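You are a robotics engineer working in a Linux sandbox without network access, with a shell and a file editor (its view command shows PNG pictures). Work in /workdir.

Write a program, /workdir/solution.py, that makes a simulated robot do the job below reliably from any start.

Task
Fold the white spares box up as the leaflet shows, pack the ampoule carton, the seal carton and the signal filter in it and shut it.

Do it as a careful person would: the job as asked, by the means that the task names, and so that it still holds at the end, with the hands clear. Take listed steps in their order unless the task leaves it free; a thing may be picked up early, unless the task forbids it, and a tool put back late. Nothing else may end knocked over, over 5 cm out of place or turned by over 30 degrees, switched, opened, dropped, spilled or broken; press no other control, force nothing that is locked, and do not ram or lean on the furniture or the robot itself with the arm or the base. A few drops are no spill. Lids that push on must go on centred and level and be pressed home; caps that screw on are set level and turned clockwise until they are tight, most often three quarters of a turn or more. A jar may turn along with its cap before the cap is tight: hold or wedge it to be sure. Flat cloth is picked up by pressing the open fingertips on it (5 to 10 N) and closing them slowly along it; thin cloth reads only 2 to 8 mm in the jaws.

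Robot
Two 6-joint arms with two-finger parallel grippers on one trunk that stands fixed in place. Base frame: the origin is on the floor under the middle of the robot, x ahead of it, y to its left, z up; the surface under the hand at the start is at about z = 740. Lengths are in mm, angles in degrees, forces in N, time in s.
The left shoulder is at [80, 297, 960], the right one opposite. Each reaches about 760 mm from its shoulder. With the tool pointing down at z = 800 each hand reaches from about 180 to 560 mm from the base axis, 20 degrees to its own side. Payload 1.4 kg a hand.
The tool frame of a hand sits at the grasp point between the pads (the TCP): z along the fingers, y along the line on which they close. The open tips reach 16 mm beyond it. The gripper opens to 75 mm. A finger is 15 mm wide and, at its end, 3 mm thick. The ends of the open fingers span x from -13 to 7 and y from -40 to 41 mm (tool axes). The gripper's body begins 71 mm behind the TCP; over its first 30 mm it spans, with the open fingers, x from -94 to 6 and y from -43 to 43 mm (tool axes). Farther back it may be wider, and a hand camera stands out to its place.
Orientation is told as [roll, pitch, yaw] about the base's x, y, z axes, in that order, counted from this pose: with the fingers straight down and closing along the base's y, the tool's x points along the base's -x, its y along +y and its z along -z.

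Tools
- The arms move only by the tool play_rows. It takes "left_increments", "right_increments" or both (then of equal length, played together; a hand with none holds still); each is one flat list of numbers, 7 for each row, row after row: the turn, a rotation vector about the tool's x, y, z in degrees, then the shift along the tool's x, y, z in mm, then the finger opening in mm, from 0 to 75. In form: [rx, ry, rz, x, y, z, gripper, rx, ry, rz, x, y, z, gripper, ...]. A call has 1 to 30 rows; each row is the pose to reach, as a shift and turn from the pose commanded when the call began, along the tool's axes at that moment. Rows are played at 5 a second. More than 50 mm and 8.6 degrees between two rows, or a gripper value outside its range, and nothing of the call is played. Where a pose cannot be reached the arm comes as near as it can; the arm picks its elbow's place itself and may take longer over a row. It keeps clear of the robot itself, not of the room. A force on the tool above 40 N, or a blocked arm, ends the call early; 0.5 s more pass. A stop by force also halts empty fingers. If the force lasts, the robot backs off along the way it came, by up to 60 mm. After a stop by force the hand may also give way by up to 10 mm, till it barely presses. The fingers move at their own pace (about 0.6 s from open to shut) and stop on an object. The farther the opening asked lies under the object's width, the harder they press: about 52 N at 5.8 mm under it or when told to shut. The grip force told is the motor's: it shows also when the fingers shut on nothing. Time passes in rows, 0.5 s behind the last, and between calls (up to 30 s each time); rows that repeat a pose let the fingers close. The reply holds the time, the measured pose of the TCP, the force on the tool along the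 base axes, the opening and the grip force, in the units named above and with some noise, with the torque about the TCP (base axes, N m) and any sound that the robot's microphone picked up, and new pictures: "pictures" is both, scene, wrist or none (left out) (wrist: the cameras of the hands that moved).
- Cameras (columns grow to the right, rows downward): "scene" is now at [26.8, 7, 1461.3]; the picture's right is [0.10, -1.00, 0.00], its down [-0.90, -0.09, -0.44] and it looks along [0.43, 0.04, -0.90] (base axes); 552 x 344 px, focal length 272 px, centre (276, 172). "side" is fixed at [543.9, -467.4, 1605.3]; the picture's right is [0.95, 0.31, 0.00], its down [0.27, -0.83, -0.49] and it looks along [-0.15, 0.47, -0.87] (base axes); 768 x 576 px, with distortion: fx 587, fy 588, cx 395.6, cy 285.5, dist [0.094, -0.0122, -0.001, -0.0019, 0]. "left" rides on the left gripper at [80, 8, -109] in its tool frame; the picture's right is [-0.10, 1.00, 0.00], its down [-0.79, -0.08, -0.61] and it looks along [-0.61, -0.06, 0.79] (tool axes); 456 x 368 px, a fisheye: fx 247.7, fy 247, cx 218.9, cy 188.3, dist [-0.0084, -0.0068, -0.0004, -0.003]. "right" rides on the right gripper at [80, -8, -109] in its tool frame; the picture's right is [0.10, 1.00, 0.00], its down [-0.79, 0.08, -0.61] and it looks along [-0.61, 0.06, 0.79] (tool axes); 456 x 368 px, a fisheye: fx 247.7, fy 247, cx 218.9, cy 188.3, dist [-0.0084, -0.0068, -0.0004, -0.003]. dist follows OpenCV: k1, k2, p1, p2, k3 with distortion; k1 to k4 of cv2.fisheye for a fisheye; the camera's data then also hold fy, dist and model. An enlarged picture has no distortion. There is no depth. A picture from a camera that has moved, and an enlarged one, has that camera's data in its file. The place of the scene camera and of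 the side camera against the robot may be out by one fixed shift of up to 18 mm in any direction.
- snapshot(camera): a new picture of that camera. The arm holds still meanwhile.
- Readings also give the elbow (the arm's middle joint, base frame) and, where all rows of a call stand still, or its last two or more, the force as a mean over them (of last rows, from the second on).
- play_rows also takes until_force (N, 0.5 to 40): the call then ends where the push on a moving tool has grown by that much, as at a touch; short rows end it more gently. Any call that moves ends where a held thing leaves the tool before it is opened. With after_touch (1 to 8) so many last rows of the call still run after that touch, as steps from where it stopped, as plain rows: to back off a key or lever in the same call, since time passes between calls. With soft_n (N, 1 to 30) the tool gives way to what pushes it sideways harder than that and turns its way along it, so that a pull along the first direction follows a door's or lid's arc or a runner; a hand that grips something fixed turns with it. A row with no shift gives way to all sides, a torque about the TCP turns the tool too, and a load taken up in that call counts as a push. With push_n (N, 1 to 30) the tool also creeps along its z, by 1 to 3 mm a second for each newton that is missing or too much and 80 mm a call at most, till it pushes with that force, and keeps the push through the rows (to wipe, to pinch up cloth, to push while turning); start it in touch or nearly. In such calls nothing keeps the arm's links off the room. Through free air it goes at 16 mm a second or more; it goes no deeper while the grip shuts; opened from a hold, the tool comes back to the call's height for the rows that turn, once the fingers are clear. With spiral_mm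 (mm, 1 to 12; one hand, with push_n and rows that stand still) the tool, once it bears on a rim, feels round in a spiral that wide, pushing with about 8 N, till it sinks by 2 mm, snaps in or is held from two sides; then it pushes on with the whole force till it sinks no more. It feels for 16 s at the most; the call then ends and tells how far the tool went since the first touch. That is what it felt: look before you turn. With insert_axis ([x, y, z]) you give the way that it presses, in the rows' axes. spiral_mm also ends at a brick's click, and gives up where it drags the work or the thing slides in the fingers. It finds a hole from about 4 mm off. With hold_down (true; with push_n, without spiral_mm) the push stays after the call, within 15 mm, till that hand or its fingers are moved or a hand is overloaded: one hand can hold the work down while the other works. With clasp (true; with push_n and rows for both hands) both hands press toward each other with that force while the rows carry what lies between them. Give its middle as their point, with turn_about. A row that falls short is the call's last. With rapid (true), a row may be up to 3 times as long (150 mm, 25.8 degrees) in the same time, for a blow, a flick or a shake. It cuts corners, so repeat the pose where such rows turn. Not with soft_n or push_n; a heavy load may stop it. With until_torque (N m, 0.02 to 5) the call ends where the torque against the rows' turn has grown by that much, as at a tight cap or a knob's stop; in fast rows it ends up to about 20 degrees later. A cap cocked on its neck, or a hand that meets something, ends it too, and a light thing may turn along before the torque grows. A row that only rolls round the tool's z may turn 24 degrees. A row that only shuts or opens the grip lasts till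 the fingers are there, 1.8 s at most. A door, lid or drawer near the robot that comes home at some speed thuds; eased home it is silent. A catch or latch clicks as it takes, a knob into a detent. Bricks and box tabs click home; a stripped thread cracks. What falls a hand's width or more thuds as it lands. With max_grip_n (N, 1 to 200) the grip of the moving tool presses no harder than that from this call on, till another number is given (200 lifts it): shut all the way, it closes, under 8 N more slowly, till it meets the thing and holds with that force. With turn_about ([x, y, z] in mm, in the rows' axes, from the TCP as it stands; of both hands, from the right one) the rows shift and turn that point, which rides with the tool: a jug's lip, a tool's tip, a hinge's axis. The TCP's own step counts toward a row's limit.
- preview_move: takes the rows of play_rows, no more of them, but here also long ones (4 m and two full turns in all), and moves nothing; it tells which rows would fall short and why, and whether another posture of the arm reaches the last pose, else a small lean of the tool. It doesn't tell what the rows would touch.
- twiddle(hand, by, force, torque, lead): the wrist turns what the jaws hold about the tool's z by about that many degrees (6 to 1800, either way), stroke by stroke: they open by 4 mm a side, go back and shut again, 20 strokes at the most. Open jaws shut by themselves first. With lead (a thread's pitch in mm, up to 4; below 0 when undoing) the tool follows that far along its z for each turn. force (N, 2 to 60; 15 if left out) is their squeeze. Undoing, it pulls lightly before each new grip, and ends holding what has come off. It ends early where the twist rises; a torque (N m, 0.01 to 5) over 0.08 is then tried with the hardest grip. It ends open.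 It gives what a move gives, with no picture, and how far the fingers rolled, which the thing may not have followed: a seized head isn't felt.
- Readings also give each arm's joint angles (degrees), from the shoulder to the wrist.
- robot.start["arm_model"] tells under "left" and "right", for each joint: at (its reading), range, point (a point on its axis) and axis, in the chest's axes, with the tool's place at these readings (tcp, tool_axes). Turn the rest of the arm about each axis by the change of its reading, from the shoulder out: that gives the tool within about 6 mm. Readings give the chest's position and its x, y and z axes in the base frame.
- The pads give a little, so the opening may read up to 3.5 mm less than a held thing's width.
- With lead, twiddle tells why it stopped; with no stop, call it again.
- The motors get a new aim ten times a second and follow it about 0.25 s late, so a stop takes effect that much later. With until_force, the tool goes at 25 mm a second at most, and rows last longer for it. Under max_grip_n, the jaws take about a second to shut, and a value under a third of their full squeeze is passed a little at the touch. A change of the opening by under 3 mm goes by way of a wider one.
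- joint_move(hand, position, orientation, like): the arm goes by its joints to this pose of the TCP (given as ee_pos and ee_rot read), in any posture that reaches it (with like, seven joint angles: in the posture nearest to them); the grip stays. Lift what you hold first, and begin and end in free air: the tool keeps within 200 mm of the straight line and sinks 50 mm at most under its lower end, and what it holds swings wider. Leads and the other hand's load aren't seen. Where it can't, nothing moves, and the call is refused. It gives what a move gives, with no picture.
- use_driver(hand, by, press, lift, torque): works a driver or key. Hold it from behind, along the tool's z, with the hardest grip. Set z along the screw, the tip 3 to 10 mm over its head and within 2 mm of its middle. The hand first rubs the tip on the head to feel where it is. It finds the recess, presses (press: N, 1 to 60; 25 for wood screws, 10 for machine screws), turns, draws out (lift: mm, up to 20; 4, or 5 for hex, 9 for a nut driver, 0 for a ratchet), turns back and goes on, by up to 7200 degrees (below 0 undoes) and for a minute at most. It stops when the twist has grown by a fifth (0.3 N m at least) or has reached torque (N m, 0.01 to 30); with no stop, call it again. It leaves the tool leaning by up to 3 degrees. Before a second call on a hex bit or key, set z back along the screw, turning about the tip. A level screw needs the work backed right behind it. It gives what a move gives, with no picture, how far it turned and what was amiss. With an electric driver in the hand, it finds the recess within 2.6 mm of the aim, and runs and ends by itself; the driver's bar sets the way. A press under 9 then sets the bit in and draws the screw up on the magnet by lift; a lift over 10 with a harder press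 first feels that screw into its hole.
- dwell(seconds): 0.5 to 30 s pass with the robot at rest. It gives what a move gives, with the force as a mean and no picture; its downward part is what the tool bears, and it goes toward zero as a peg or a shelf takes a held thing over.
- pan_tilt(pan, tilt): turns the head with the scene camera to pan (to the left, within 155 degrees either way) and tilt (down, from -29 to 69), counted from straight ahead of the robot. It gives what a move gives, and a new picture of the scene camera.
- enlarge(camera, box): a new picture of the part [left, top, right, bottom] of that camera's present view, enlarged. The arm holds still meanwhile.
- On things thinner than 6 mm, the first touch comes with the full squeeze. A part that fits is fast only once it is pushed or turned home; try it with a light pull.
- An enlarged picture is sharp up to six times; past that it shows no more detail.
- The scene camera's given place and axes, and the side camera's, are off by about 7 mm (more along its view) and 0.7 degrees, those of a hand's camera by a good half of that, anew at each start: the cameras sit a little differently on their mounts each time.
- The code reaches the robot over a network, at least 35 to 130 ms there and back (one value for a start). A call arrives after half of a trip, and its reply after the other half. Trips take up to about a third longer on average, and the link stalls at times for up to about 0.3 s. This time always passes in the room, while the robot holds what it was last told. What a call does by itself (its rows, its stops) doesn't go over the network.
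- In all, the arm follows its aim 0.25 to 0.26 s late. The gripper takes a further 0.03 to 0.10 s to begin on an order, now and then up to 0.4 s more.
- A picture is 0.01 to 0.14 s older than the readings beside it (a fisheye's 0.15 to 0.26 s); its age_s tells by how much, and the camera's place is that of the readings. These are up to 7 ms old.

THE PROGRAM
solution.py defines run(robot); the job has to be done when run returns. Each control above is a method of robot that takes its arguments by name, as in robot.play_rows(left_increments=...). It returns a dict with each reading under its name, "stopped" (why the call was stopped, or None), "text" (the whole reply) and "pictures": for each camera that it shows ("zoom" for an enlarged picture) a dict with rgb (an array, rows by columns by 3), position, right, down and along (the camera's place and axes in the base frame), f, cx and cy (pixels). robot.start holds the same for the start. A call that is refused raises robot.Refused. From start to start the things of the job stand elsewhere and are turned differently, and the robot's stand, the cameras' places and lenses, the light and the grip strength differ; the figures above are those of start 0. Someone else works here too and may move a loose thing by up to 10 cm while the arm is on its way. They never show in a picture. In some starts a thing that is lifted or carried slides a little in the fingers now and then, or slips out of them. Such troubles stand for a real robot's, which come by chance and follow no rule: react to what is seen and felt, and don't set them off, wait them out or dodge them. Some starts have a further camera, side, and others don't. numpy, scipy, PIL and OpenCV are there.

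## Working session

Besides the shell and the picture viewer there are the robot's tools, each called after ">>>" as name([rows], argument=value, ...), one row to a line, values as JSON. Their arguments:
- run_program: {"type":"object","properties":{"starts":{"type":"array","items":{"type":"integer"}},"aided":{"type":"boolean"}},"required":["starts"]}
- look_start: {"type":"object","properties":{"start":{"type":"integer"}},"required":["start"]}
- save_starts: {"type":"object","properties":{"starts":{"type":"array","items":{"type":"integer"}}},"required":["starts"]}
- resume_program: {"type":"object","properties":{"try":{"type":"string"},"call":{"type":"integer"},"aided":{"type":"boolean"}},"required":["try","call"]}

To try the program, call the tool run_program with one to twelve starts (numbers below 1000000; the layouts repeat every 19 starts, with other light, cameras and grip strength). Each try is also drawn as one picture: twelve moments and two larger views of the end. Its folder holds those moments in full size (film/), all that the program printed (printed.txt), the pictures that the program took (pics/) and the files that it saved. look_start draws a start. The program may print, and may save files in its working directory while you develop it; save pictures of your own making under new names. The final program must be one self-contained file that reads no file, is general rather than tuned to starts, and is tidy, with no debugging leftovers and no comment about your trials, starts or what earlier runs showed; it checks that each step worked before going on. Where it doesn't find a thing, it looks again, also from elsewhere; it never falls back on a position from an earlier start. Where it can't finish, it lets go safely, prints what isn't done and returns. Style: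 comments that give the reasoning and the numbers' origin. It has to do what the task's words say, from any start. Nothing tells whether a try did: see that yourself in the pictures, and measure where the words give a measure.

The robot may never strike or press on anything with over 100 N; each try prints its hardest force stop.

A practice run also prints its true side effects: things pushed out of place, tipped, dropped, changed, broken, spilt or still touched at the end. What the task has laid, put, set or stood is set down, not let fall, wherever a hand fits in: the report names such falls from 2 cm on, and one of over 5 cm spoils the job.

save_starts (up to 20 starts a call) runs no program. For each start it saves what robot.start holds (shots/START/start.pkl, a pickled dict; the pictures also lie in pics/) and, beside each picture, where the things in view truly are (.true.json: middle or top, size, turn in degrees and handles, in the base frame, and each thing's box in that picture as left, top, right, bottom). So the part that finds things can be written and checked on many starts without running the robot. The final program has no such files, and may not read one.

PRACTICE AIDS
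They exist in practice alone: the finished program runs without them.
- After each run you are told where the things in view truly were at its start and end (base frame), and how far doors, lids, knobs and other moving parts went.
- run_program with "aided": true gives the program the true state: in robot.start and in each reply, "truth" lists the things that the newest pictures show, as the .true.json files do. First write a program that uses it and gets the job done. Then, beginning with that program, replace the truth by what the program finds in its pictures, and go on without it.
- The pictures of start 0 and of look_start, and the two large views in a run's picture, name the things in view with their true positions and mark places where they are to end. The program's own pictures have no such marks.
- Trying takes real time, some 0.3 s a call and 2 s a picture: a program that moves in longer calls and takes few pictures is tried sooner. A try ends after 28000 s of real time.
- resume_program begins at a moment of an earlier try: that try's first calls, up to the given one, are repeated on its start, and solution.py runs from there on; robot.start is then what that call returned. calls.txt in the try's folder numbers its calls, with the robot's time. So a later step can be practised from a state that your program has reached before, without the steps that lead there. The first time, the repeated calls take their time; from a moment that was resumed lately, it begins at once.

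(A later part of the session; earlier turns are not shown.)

>>> run_program(starts=[19,21,3,23,28,10,30,17,37], aided=true)

```text
start 19: the program ran to its end; ended at 23 s after 14 calls; force stops 0; side effects: none; picture: runs/052_start19/film.png
truly, at the start (base frame, mm): white spares box middle [404.0, 127.0, 741.0], turned -171.0 degrees; ampoule carton middle [305.0, -240.0, 750.0], turned 169.0 degrees; white spares box inside top [404.0, 125.0, 743.0], turned -171.0 degrees; seal carton middle [448.0, -326.0, 750.0], turned 103.0 degrees; signal filter middle [331.0, 407.0, 750.0], turned -118.0 degrees; white spares box right lid wing middle [320.0, -97.0, 741.0], turned to 0.0 degrees (shut 90.0, open 0.0); white spares box right side middle [279.0, 108.0, 741.0], turned to 0.0 degrees (shut 90.0, open 0.0); white spares box right front ear middle [264.0, 215.0, 741.0], turned to -0.0 degrees (shut 90.0, open 0.0); white spares box right back ear middle [295.0, 4.0, 741.0], turned to 0.0 degrees (shut 90.0, open 0.0); white spares box front wall middle [388.0, 232.0, 741.0], turned to -0.0 degrees (shut 90.0, open 0.0); white spares box wall top middle [384.0, 259.0, 741.0], turned to -0.0 degrees (shut 90.0, open 0.0); white spares box inner wall middle [380.0, 285.0, 741.0], turned to 0.0 degrees (shut 90.0, open 0.0); white spares box lid middle [434.0, -77.0, 741.0], turned to 0.0 degrees (shut 90.0, open 0.0); white spares box back wall middle [419.0, 22.0, 741.0], turned to -0.0 degrees (shut 90.0, open 0.0); white spares box lid flap middle [448.0, -172.0, 741.0], turned to 0.0 degrees (shut 90.0, open 0.0); white spares box left side middle [528.0, 146.0, 741.0], turned to 0.0 degrees (shut 90.0, open 0.0)
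truly, at the end (base frame, mm): white spares box middle [404.0, 127.0, 741.0], turned -171.0 degrees; ampoule carton middle [305.0, -240.0, 750.0], turned 169.0 degrees; white spares box inside top [404.0, 125.0, 743.0], turned -171.0 degrees; seal carton middle [448.0, -326.0, 750.0], turned 103.0 degrees; signal filter middle [331.0, 407.0, 750.0], turned -118.0 degrees
truly, parts that move: white spares box right lid wing turns from 90 (shut) to 0 (open) degrees: 0 at the start, 0 to 0 on the way, 0 at the end; white spares box right side turns from 90 (shut) to 0 (open) degrees: 0 at the start, 0 to 0 on the way, 0 at the end; white spares box right front ear turns from 90 (shut) to 0 (open) degrees: -0 at the start, -0 to -0 on the way, -0 at the end; white spares box right back ear turns from 90 (shut) to 0 (open) degrees: 0 at the start, 0 to 0 on the way, 0 at the end; white spares box front wall turns from 90 (shut) to 0 (open) degrees: -0 at the start, -0 to -0 on the way, -0 at the end; white spares box wall top turns from 90 (shut) to 0 (open) degrees: -0 at the start, -0 to -0 on the way, -0 at the end; white spares box inner wall turns from 90 (shut) to 0 (open) degrees: 0 at the start, 0 to 0 on the way, 0 at the end; white spares box lid turns from 90 (shut) to 0 (open) degrees: 0 at the start, 0 to 0 on the way, 0 at the end

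start 21: the program ran to its end; ended at 23 s after 14 calls; force stops 0; side effects: none; picture: runs/052_start21/film.png
truly, at the start (base frame, mm): white spares box middle [283.0, 9.0, 741.0], turned -16.0 degrees; ampoule carton middle [266.0, -285.0, 750.0], turned -22.0 degrees; white spares box inside top [284.0, 11.0, 743.0], turned -16.0 degrees; seal carton middle [488.0, -267.0, 750.0], turned 60.0 degrees; signal filter middle [237.0, 529.0, 750.0], turned -36.0 degrees; white spares box front wall middle [254.0, -92.0, 741.0], turned to -0.0 degrees (shut 90.0, open 0.0); white spares box wall top middle [247.0, -119.0, 741.0], turned to -0.0 degrees (shut 90.0, open 0.0); white spares box inner wall middle [239.0, -144.0, 741.0], turned to -0.0 degrees (shut 90.0, open 0.0); white spares box right front ear middle [374.0, -128.0, 741.0], turned to -0.0 degrees (shut 90.0, open 0.0); white spares box back wall middle [312.0, 111.0, 741.0], turned to -0.0 degrees (shut 90.0, open 0.0); white spares box right side middle [404.0, -25.0, 741.0], turned to 0.0 degrees (shut 90.0, open 0.0); white spares box lid middle [340.0, 208.0, 741.0], turned to 0.0 degrees (shut 90.0, open 0.0); white spares box left back ear middle [191.0, 145.0, 741.0], turned to 0.0 degrees (shut 90.0, open 0.0); white spares box left front ear middle [133.0, -59.0, 741.0], turned to -0.0 degrees (shut 90.0, open 0.0); white spares box right back ear middle [433.0, 76.0, 741.0], turned to 0.0 degrees (shut 90.0, open 0.0); white spares box left lid wing middle [229.0, 242.0, 741.0], turned to 0.0 degrees (shut 90.0, open 0.0)
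truly, at the end (base frame, mm): white spares box middle [283.0, 9.0, 741.0], turned -16.0 degrees; ampoule carton middle [266.0, -285.0, 750.0], turned -22.0 degrees; white spares box inside top [284.0, 11.0, 743.0], turned -16.0 degrees; seal carton middle [488.0, -267.0, 750.0], turned 60.0 degrees; signal filter middle [237.0, 529.0, 750.0], turned -36.0 degrees
truly, parts that move: white spares box front wall turns from 90 (shut) to 0 (open) degrees: -0 at the start, -0 to -0 on the way, -0 at the end; white spares box wall top turns from 90 (shut) to 0 (open) degrees: -0 at the start, -0 to -0 on the way, -0 at the end; white spares box inner wall turns from 90 (shut) to 0 (open) degrees: -0 at the start, -0 to -0 on the way, -0 at the end; white spares box right front ear turns from 90 (shut) to 0 (open) degrees: -0 at the start, -0 to -0 on the way, -0 at the end; white spares box back wall turns from 90 (shut) to 0 (open) degrees: -0 at the start, -0 to -0 on the way, -0 at the end; white spares box right side turns from 90 (shut) to 0 (open) degrees: 0 at the start, 0 to 0 on the way, 0 at the end; white spares box lid turns from 90 (shut) to 0 (open) degrees: 0 at the start, 0 to 0 on the way, 0 at the end; white spares box left back ear turns from 90 (shut) to 0 (open) degrees: 0 at the start, 0 to 0 on the way, 0 at the end

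start 3: the program ran to its end; ended at 23 s after 14 calls; force stops 0; side effects: none; picture: runs/052_start3/film.png
truly, at the start (base frame, mm): white spares box middle [276.0, 56.0, 741.0], turned 0.0 degrees; ampoule carton middle [282.0, -290.0, 750.0], turned 163.0 degrees; white spares box inside top [276.0, 58.0, 743.0], turned 0.0 degrees; seal carton middle [265.0, -193.0, 750.0], turned -138.0 degrees; signal filter middle [325.0, 508.0, 750.0], turned 18.0 degrees; white spares box inner wall middle [275.0, -104.0, 741.0], turned to -0.0 degrees (shut 90.0, open 0.0); white spares box wall top middle [275.0, -77.0, 741.0], turned to -0.0 degrees (shut 90.0, open 0.0); white spares box front wall middle [275.0, -50.0, 741.0], turned to -0.0 degrees (shut 90.0, open 0.0); white spares box right front ear middle [401.0, -52.0, 741.0], turned to -0.0 degrees (shut 90.0, open 0.0); white spares box right side middle [402.0, 56.0, 741.0], turned to 0.0 degrees (shut 90.0, open 0.0); white spares box left front ear middle [150.0, -51.0, 741.0], turned to -0.0 degrees (shut 90.0, open 0.0); white spares box back wall middle [276.0, 162.0, 741.0], turned to -0.0 degrees (shut 90.0, open 0.0); white spares box lid middle [277.0, 262.0, 741.0], turned to 0.0 degrees (shut 90.0, open 0.0); white spares box right back ear middle [402.0, 161.0, 741.0], turned to 0.0 degrees (shut 90.0, open 0.0); white spares box left side middle [150.0, 57.0, 741.0], turned to 0.0 degrees (shut 90.0, open 0.0); white spares box left back ear middle [151.0, 162.0, 741.0], turned to 0.0 degrees (shut 90.0, open 0.0)
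truly, at the end (base frame, mm): white spares box middle [276.0, 56.0, 741.0], turned 0.0 degrees; ampoule carton middle [282.0, -290.0, 750.0], turned 163.0 degrees; white spares box inside top [276.0, 58.0, 743.0], turned 0.0 degrees; seal carton middle [265.0, -193.0, 750.0], turned -138.0 degrees; signal filter middle [325.0, 508.0, 750.0], turned 18.0 degrees; white spares box lid flap middle [277.0, 359.0, 741.0], turned to 0.0 degrees (shut 90.0, open 0.0)
truly, parts that move: white spares box inner wall turns from 90 (shut) to 0 (open) degrees: -0 at the start, -0 to -0 on the way, -0 at the end; white spares box wall top turns from 90 (shut) to 0 (open) degrees: -0 at the start, -0 to -0 on the way, -0 at the end; white spares box front wall turns from 90 (shut) to 0 (open) degrees: -0 at the start, -0 to -0 on the way, -0 at the end; white spares box right front ear turns from 90 (shut) to 0 (open) degrees: -0 at the start, -0 to -0 on the way, -0 at the end; white spares box right side turns from 90 (shut) to 0 (open) degrees: 0 at the start, 0 to 0 on the way, 0 at the end; white spares box left front ear turns from 90 (shut) to 0 (open) degrees: -0 at the start, -0 to -0 on the way, -0 at the end; white spares box back wall turns from 90 (shut) to 0 (open) degrees: -0 at the start, -0 to -0 on the way, -0 at the end; white spares box lid turns from 90 (shut) to 0 (open) degrees: 0 at the start, 0 to 0 on the way, 0 at the end

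start 23: the program ran to its end; ended at 21 s after 14 calls; force stops 0; side effects: none; picture: runs/052_start23/film.png
truly, at the start (base frame, mm): white spares box middle [382.0, -148.0, 741.0], turned -15.0 degrees; ampoule carton middle [566.0, -363.0, 750.0], turned 128.0 degrees; white spares box inside top [383.0, -146.0, 743.0], turned -15.0 degrees; seal carton middle [407.0, -439.0, 750.0], turned 127.0 degrees; signal filter middle [346.0, 401.0, 750.0], turned -88.0 degrees; white spares box left back ear middle [289.0, -13.0, 741.0], turned to 0.0 degrees (shut 90.0, open 0.0); white spares box left lid wing middle [326.0, 85.0, 741.0], turned to 0.0 degrees (shut 90.0, open 0.0); white spares box left side middle [261.0, -114.0, 741.0], turned to 0.0 degrees (shut 90.0, open 0.0); white spares box back wall middle [410.0, -46.0, 741.0], turned to -0.0 degrees (shut 90.0, open 0.0); white spares box lid middle [437.0, 51.0, 741.0], turned to 0.0 degrees (shut 90.0, open 0.0); white spares box left front ear middle [233.0, -218.0, 741.0], turned to -0.0 degrees (shut 90.0, open 0.0); white spares box lid flap middle [462.0, 144.0, 741.0], turned to 0.0 degrees (shut 90.0, open 0.0); white spares box front wall middle [354.0, -250.0, 741.0], turned to -0.0 degrees (shut 90.0, open 0.0); white spares box right back ear middle [531.0, -80.0, 741.0], turned to 0.0 degrees (shut 90.0, open 0.0); white spares box right lid wing middle [549.0, 24.0, 741.0], turned to 0.0 degrees (shut 90.0, open 0.0); white spares box wall top middle [347.0, -276.0, 741.0], turned to -0.0 degrees (shut 90.0, open 0.0)
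truly, at the end (base frame, mm): white spares box middle [382.0, -148.0, 741.0], turned -15.0 degrees; ampoule carton middle [566.0, -363.0, 750.0], turned 128.0 degrees; white spares box inside top [383.0, -146.0, 743.0], turned -15.0 degrees; seal carton middle [407.0, -439.0, 750.0], turned 127.0 degrees; signal filter middle [346.0, 401.0, 750.0], turned -88.0 degrees
truly, parts that move: white spares box left back ear turns from 90 (shut) to 0 (open) degrees: 0 at the start, 0 to 0 on the way, 0 at the end; white spares box left lid wing turns from 90 (shut) to 0 (open) degrees: 0 at the start, 0 to 0 on the way, 0 at the end; white spares box left side turns from 90 (shut) to 0 (open) degrees: 0 at the start, 0 to 0 on the way, 0 at the end; white spares box back wall turns from 90 (shut) to 0 (open) degrees: -0 at the start, -0 to -0 on the way, -0 at the end; white spares box lid turns from 90 (shut) to 0 (open) degrees: 0 at the start, 0 to 0 on the way, 0 at the end; white spares box left front ear turns from 90 (shut) to 0 (open) degrees: -0 at the start, -0 to -0 on the way, -0 at the end; white spares box lid flap turns from 90 (shut) to 0 (open) degrees: 0 at the start, 0 to 0 on the way, 0 at the end; white spares box front wall turns from 90 (shut) to 0 (open) degrees: -0 at the start, -0 to -0 on the way, -0 at the end

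start 28: the program ran to its end; ended at 21 s after 14 calls; force stops 0; side effects: none; picture: runs/052_start28/film.png
truly, at the start (base frame, mm): white spares box middle [421.0, -63.0, 741.0], turned -18.0 degrees; ampoule carton middle [474.0, -328.0, 750.0], turned -164.0 degrees; white spares box inside top [422.0, -61.0, 743.0], turned -18.0 degrees; seal carton middle [460.0, -421.0, 750.0], turned 178.0 degrees; signal filter middle [467.0, 362.0, 750.0], turned 145.0 degrees; white spares box left back ear middle [334.0, 75.0, 741.0], turned to 0.0 degrees (shut 90.0, open 0.0); white spares box left side middle [301.0, -25.0, 741.0], turned to 0.0 degrees (shut 90.0, open 0.0); white spares box left lid wing middle [375.0, 171.0, 741.0], turned to 0.0 degrees (shut 90.0, open 0.0); white spares box left front ear middle [269.0, -127.0, 741.0], turned to -0.0 degrees (shut 90.0, open 0.0); white spares box back wall middle [453.0, 38.0, 741.0], turned to -0.0 degrees (shut 90.0, open 0.0); white spares box lid middle [484.0, 133.0, 741.0], turned to 0.0 degrees (shut 90.0, open 0.0); white spares box front wall middle [389.0, -164.0, 741.0], turned to -0.0 degrees (shut 90.0, open 0.0); white spares box wall top middle [381.0, -190.0, 741.0], turned to -0.0 degrees (shut 90.0, open 0.0); white spares box inner wall middle [373.0, -216.0, 741.0], turned to -0.0 degrees (shut 90.0, open 0.0); white spares box lid flap middle [513.0, 225.0, 741.0], turned to 0.0 degrees (shut 90.0, open 0.0); white spares box right back ear middle [573.0, -1.0, 741.0], turned to 0.0 degrees (shut 90.0, open 0.0)
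truly, at the end (base frame, mm): white spares box middle [421.0, -63.0, 741.0], turned -18.0 degrees; ampoule carton middle [474.0, -328.0, 750.0], turned -164.0 degrees; white spares box inside top [422.0, -61.0, 743.0], turned -18.0 degrees; seal carton middle [460.0, -421.0, 750.0], turned 178.0 degrees; signal filter middle [467.0, 362.0, 750.0], turned 145.0 degrees
truly, parts that move: white spares box left back ear turns from 90 (shut) to 0 (open) degrees: 0 at the start, 0 to 0 on the way, 0 at the end; white spares box left side turns from 90 (shut) to 0 (open) degrees: 0 at the start, 0 to 0 on the way, 0 at the end; white spares box left lid wing turns from 90 (shut) to 0 (open) degrees: 0 at the start, 0 to 0 on the way, 0 at the end; white spares box left front ear turns from 90 (shut) to 0 (open) degrees: -0 at the start, -0 to -0 on the way, -0 at the end; white spares box back wall turns from 90 (shut) to 0 (open) degrees: -0 at the start, -0 to -0 on the way, -0 at the end; white spares box lid turns from 90 (shut) to 0 (open) degrees: 0 at the start, 0 to 0 on the way, 0 at the end; white spares box front wall turns from 90 (shut) to 0 (open) degrees: -0 at the start, -0 to -0 on the way, -0 at the end; white spares box wall top turns from 90 (shut) to 0 (open) degrees: -0 at the start, -0 to -0 on the way, -0 at the end

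start 10: the program ran to its end; ended at 22 s after 14 calls; force stops 0; side effects: none; picture: runs/052_start10/film.png
truly, at the start (base frame, mm): white spares box middle [428.0, -128.0, 741.0], turned -12.0 degrees; ampoule carton middle [343.0, -416.0, 750.0], turned -41.0 degrees; white spares box inside top [428.0, -127.0, 743.0], turned -12.0 degrees; seal carton middle [646.0, -366.0, 750.0], turned -137.0 degrees; signal filter middle [450.0, 271.0, 750.0], turned -106.0 degrees; white spares box left back ear middle [326.0, 0.0, 741.0], turned to 0.0 degrees (shut 90.0, open 0.0); white spares box left lid wing middle [357.0, 100.0, 741.0], turned to 0.0 degrees (shut 90.0, open 0.0); white spares box left side middle [305.0, -103.0, 741.0], turned to 0.0 degrees (shut 90.0, open 0.0); white spares box inner wall middle [396.0, -285.0, 741.0], turned to -0.0 degrees (shut 90.0, open 0.0); white spares box left front ear middle [283.0, -208.0, 741.0], turned to -0.0 degrees (shut 90.0, open 0.0); white spares box wall top middle [401.0, -259.0, 741.0], turned to -0.0 degrees (shut 90.0, open 0.0); white spares box back wall middle [449.0, -25.0, 741.0], turned to -0.0 degrees (shut 90.0, open 0.0); white spares box front wall middle [407.0, -232.0, 741.0], turned to -0.0 degrees (shut 90.0, open 0.0); white spares box lid middle [469.0, 74.0, 741.0], turned to 0.0 degrees (shut 90.0, open 0.0); white spares box lid flap middle [489.0, 168.0, 741.0], turned to 0.0 degrees (shut 90.0, open 0.0); white spares box right front ear middle [529.0, -259.0, 741.0], turned to -0.0 degrees (shut 90.0, open 0.0)
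truly, at the end (base frame, mm): white spares box middle [428.0, -128.0, 741.0], turned -12.0 degrees; ampoule carton middle [343.0, -416.0, 750.0], turned -41.0 degrees; white spares box inside top [428.0, -127.0, 743.0], turned -12.0 degrees; seal carton middle [646.0, -366.0, 750.0], turned -137.0 degrees; signal filter middle [450.0, 271.0, 750.0], turned -106.0 degrees
truly, parts that move: white spares box left back ear turns from 90 (shut) to 0 (open) degrees: 0 at the start, 0 to 0 on the way, 0 at the end; white spares box left lid wing turns from 90 (shut) to 0 (open) degrees: 0 at the start, 0 to 0 on the way, 0 at the end; white spares box left side turns from 90 (shut) to 0 (open) degrees: 0 at the start, 0 to 0 on the way, 0 at the end; white spares box inner wall turns from 90 (shut) to 0 (open) degrees: -0 at the start, -0 to -0 on the way, -0 at the end; white spares box left front ear turns from 90 (shut) to 0 (open) degrees: -0 at the start, -0 to -0 on the way, -0 at the end; white spares box wall top turns from 90 (shut) to 0 (open) degrees: -0 at the start, -0 to -0 on the way, -0 at the end; white spares box back wall turns from 90 (shut) to 0 (open) degrees: -0 at the start, -0 to -0 on the way, -0 at the end; white spares box front wall turns from 90 (shut) to 0 (open) degrees: -0 at the start, -0 to -0 on the way, -0 at the end

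start 30: the program ran to its end; ended at 22 s after 14 calls; force stops 0; side effects: none; picture: runs/052_start30/film.png
truly, at the start (base frame, mm): white spares box middle [419.0, -66.0, 741.0], turned 4.0 degrees; ampoule carton middle [333.0, -492.0, 750.0], turned -94.0 degrees; white spares box inside top [419.0, -64.0, 743.0], turned 4.0 degrees; seal carton middle [483.0, -355.0, 750.0], turned 173.0 degrees; signal filter middle [631.0, 226.0, 750.0], turned -100.0 degrees; white spares box left back ear middle [286.0, 29.0, 741.0], turned to 0.0 degrees (shut 90.0, open 0.0); white spares box left lid wing middle [288.0, 134.0, 741.0], turned to 0.0 degrees (shut 90.0, open 0.0); white spares box left side middle [294.0, -75.0, 741.0], turned to 0.0 degrees (shut 90.0, open 0.0); white spares box back wall middle [411.0, 40.0, 741.0], turned to -0.0 degrees (shut 90.0, open 0.0); white spares box lid middle [403.0, 140.0, 741.0], turned to 0.0 degrees (shut 90.0, open 0.0); white spares box left front ear middle [302.0, -183.0, 741.0], turned to -0.0 degrees (shut 90.0, open 0.0); white spares box lid flap middle [396.0, 236.0, 741.0], turned to 0.0 degrees (shut 90.0, open 0.0); white spares box front wall middle [427.0, -171.0, 741.0], turned to -0.0 degrees (shut 90.0, open 0.0); white spares box right back ear middle [536.0, 49.0, 741.0], turned to 0.0 degrees (shut 90.0, open 0.0); white spares box right lid wing middle [518.0, 152.0, 741.0], turned to 0.0 degrees (shut 90.0, open 0.0); white spares box wall top middle [429.0, -199.0, 741.0], turned to -0.0 degrees (shut 90.0, open 0.0)
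truly, at the end (base frame, mm): white spares box middle [419.0, -66.0, 741.0], turned 4.0 degrees; ampoule carton middle [333.0, -492.0, 750.0], turned -94.0 degrees; white spares box inside top [419.0, -64.0, 743.0], turned 4.0 degrees; seal carton middle [483.0, -355.0, 750.0], turned 173.0 degrees; signal filter middle [631.0, 226.0, 750.0], turned -100.0 degrees
truly, parts that move: white spares box left back ear turns from 90 (shut) to 0 (open) degrees: 0 at the start, 0 to 0 on the way, 0 at the end; white spares box left lid wing turns from 90 (shut) to 0 (open) degrees: 0 at the start, 0 to 0 on the way, 0 at the end; white spares box left side turns from 90 (shut) to 0 (open) degrees: 0 at the start, 0 to 0 on the way, 0 at the end; white spares box back wall turns from 90 (shut) to 0 (open) degrees: -0 at the start, -0 to -0 on the way, -0 at the end; white spares box lid turns from 90 (shut) to 0 (open) degrees: 0 at the start, 0 to 0 on the way, 0 at the end; white spares box left front ear turns from 90 (shut) to 0 (open) degrees: -0 at the start, -0 to -0 on the way, -0 at the end; white spares box lid flap turns from 90 (shut) to 0 (open) degrees: 0 at the start, 0 to 0 on the way, 0 at the end; white spares box front wall turns from 90 (shut) to 0 (open) degrees: -0 at the start, -0 to -0 on the way, -0 at the end

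start 17: the program ran to its end; ended at 23 s after 14 calls; force stops 0; side effects: none; picture: runs/052_start17/film.png
truly, at the start (base frame, mm): white spares box middle [435.0, 1.0, 741.0], turned 29.0 degrees; ampoule carton middle [316.0, -247.0, 750.0], turned 4.0 degrees; white spares box inside top [434.0, 2.0, 743.0], turned 29.0 degrees; seal carton middle [496.0, -255.0, 750.0], turned 134.0 degrees; signal filter middle [554.0, 396.0, 750.0], turned -78.0 degrees; white spares box back wall middle [384.0, 93.0, 741.0], turned to -0.0 degrees (shut 90.0, open 0.0); white spares box lid middle [336.0, 181.0, 741.0], turned to 0.0 degrees (shut 90.0, open 0.0); white spares box left back ear middle [274.0, 32.0, 741.0], turned to 0.0 degrees (shut 90.0, open 0.0); white spares box left lid wing middle [233.0, 128.0, 741.0], turned to 0.0 degrees (shut 90.0, open 0.0); white spares box left front ear middle [377.0, -154.0, 741.0], turned to -0.0 degrees (shut 90.0, open 0.0); white spares box left side middle [325.0, -60.0, 741.0], turned to 0.0 degrees (shut 90.0, open 0.0); white spares box lid flap middle [289.0, 265.0, 741.0], turned to 0.0 degrees (shut 90.0, open 0.0); white spares box right lid wing middle [435.0, 240.0, 741.0], turned to 0.0 degrees (shut 90.0, open 0.0); white spares box right back ear middle [494.0, 153.0, 741.0], turned to 0.0 degrees (shut 90.0, open 0.0); white spares box right side middle [545.0, 61.0, 741.0], turned to 0.0 degrees (shut 90.0, open 0.0); white spares box front wall middle [486.0, -92.0, 741.0], turned to -0.0 degrees (shut 90.0, open 0.0)
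truly, at the end (base frame, mm): white spares box middle [435.0, 1.0, 741.0], turned 29.0 degrees; ampoule carton middle [316.0, -247.0, 750.0], turned 4.0 degrees; white spares box inside top [434.0, 2.0, 743.0], turned 29.0 degrees; seal carton middle [496.0, -255.0, 750.0], turned 134.0 degrees; signal filter middle [554.0, 396.0, 750.0], turned -78.0 degrees
truly, parts that move: white spares box back wall turns from 90 (shut) to 0 (open) degrees: -0 at the start, -0 to -0 on the way, -0 at the end; white spares box lid turns from 90 (shut) to 0 (open) degrees: 0 at the start, 0 to 0 on the way, 0 at the end; white spares box left back ear turns from 90 (shut) to 0 (open) degrees: 0 at the start, 0 to 0 on the way, 0 at the end; white spares box left lid wing turns from 90 (shut) to 0 (open) degrees: 0 at the start, 0 to 0 on the way, 0 at the end; white spares box left front ear turns from 90 (shut) to 0 (open) degrees: -0 at the start, -0 to -0 on the way, -0 at the end; white spares box left side turns from 90 (shut) to 0 (open) degrees: 0 at the start, 0 to 0 on the way, 0 at the end; white spares box lid flap turns from 90 (shut) to 0 (open) degrees: 0 at the start, 0 to 0 on the way, 0 at the end; white spares box right lid wing turns from 90 (shut) to 0 (open) degrees: 0 at the start, 0 to 0 on the way, 0 at the end

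start 37: the program ran to its end; ended at 20 s after 14 calls; force stops 0; side effects: none; picture: runs/052_start37/film.png
truly, at the start (base frame, mm): white spares box middle [370.0, -124.0, 741.0], turned 26.0 degrees; ampoule carton middle [248.0, -383.0, 750.0], turned -81.0 degrees; white spares box inside top [370.0, -123.0, 743.0], turned 26.0 degrees; seal carton middle [488.0, -501.0, 750.0], turned 48.0 degrees; signal filter middle [365.0, 234.0, 750.0], turned 18.0 degrees; white spares box left front ear middle [305.0, -276.0, 741.0], turned to -0.0 degrees (shut 90.0, open 0.0); white spares box inner wall middle [441.0, -268.0, 741.0], turned to -0.0 degrees (shut 90.0, open 0.0); white spares box wall top middle [429.0, -244.0, 741.0], turned to -0.0 degrees (shut 90.0, open 0.0); white spares box front wall middle [417.0, -219.0, 741.0], turned to -0.0 degrees (shut 90.0, open 0.0); white spares box lid flap middle [238.0, 147.0, 741.0], turned to 0.0 degrees (shut 90.0, open 0.0); white spares box left side middle [257.0, -179.0, 741.0], turned to 0.0 degrees (shut 90.0, open 0.0); white spares box right lid wing middle [382.0, 115.0, 741.0], turned to 0.0 degrees (shut 90.0, open 0.0); white spares box lid middle [280.0, 61.0, 741.0], turned to 0.0 degrees (shut 90.0, open 0.0); white spares box left back ear middle [212.0, -85.0, 741.0], turned to 0.0 degrees (shut 90.0, open 0.0); white spares box right front ear middle [530.0, -166.0, 741.0], turned to -0.0 degrees (shut 90.0, open 0.0); white spares box right back ear middle [437.0, 25.0, 741.0], turned to 0.0 degrees (shut 90.0, open 0.0)
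truly, at the end (base frame, mm): white spares box middle [370.0, -124.0, 741.0], turned 26.0 degrees; ampoule carton middle [248.0, -383.0, 750.0], turned -81.0 degrees; white spares box inside top [370.0, -123.0, 743.0], turned 26.0 degrees; seal carton middle [488.0, -501.0, 750.0], turned 48.0 degrees; signal filter middle [365.0, 234.0, 750.0], turned 18.0 degrees
truly, parts that move: white spares box left front ear turns from 90 (shut) to 0 (open) degrees: -0 at the start, -0 to -0 on the way, -0 at the end; white spares box inner wall turns from 90 (shut) to 0 (open) degrees: -0 at the start, -0 to -0 on the way, -0 at the end; white spares box wall top turns from 90 (shut) to 0 (open) degrees: -0 at the start, -0 to -0 on the way, -0 at the end; white spares box front wall turns from 90 (shut) to 0 (open) degrees: -0 at the start, -0 to -0 on the way, -0 at the end; white spares box lid flap turns from 90 (shut) to 0 (open) degrees: 0 at the start, 0 to 0 on the way, 0 at the end; white spares box left side turns from 90 (shut) to 0 (open) degrees: 0 at the start, 0 to 0 on the way, 0 at the end; white spares box right lid wing turns from 90 (shut) to 0 (open) degrees: 0 at the start, 0 to 0 on the way, 0 at the end; white spares box lid turns from 90 (shut) to 0 (open) degrees: 0 at the start, 0 to 0 on the way, 0 at the end
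```

```bash
cd /workdir; ls; wc -l src/*.py *.py; cat mk; cat src/ORDER
```

```text
exp.py
exp_ear.py
exp_pinch.py
geo.py
l2
ld.py
lg
lg2
lib.py
mk
mont.py
old
pics
rect.py
runs
sheet.py
shots
solution.py
src
start0
summ.py
sv.py
t.py
t2.py
t3.py
t_a.py
t_b.py
t_pv.py
t_ramp.py
t_sv.py
t_wig.py
   280 src/arm.py
   119 src/box.py
    76 src/dev.py
   157 src/find.py
   160 src/fold.py
    98 src/job.py
    50 src/kin.py
   228 src/see.py
    76 exp.py
   100 exp_ear.py
    41 exp_pinch.py
    22 geo.py
    10 ld.py
    17 lib.py
    13 mont.py
    19 rect.py
    11 sheet.py
  1180 solution.py
    12 summ.py
     8 sv.py
    21 t.py
    34 t2.py
    21 t3.py
    22 t_a.py
    72 t_b.py
    13 t_pv.py
    24 t_ramp.py
    11 t_sv.py
    28 t_wig.py
  2923 total
#!/usr/bin/env python3
# usage: mk [file...] [RUNNUMBER:mark[:stage]]
import sys,glob,base64,pickle,os
os.chdir('/workdir')
fs=[a for a in sys.argv[1:] if ':' not in a] or ['exp.py']; res='RESUME = None\n'
for a in sys.argv[1:]:
    if ':' in a:
        n,m,*stg=a.split(':'); d=glob.glob('runs/%03d_*'%int(n))[0]; b=open(d+'/mark_%s.pkl'%m,'rb').read()
        res='RESUME = (%r, %r)\n'%(stg[0] if stg else m,base64.b64encode(b).decode()); print('try',d,'call',pickle.loads(b)['n'])
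src=''.join(open(f).read() for f in ['src/%s.py'%n for n in open('src/ORDER').read().split()]+fs)+res
compile(src,'solution.py','exec'); open('solution.py','w').write(src)
kin box see arm find job fold dev
```

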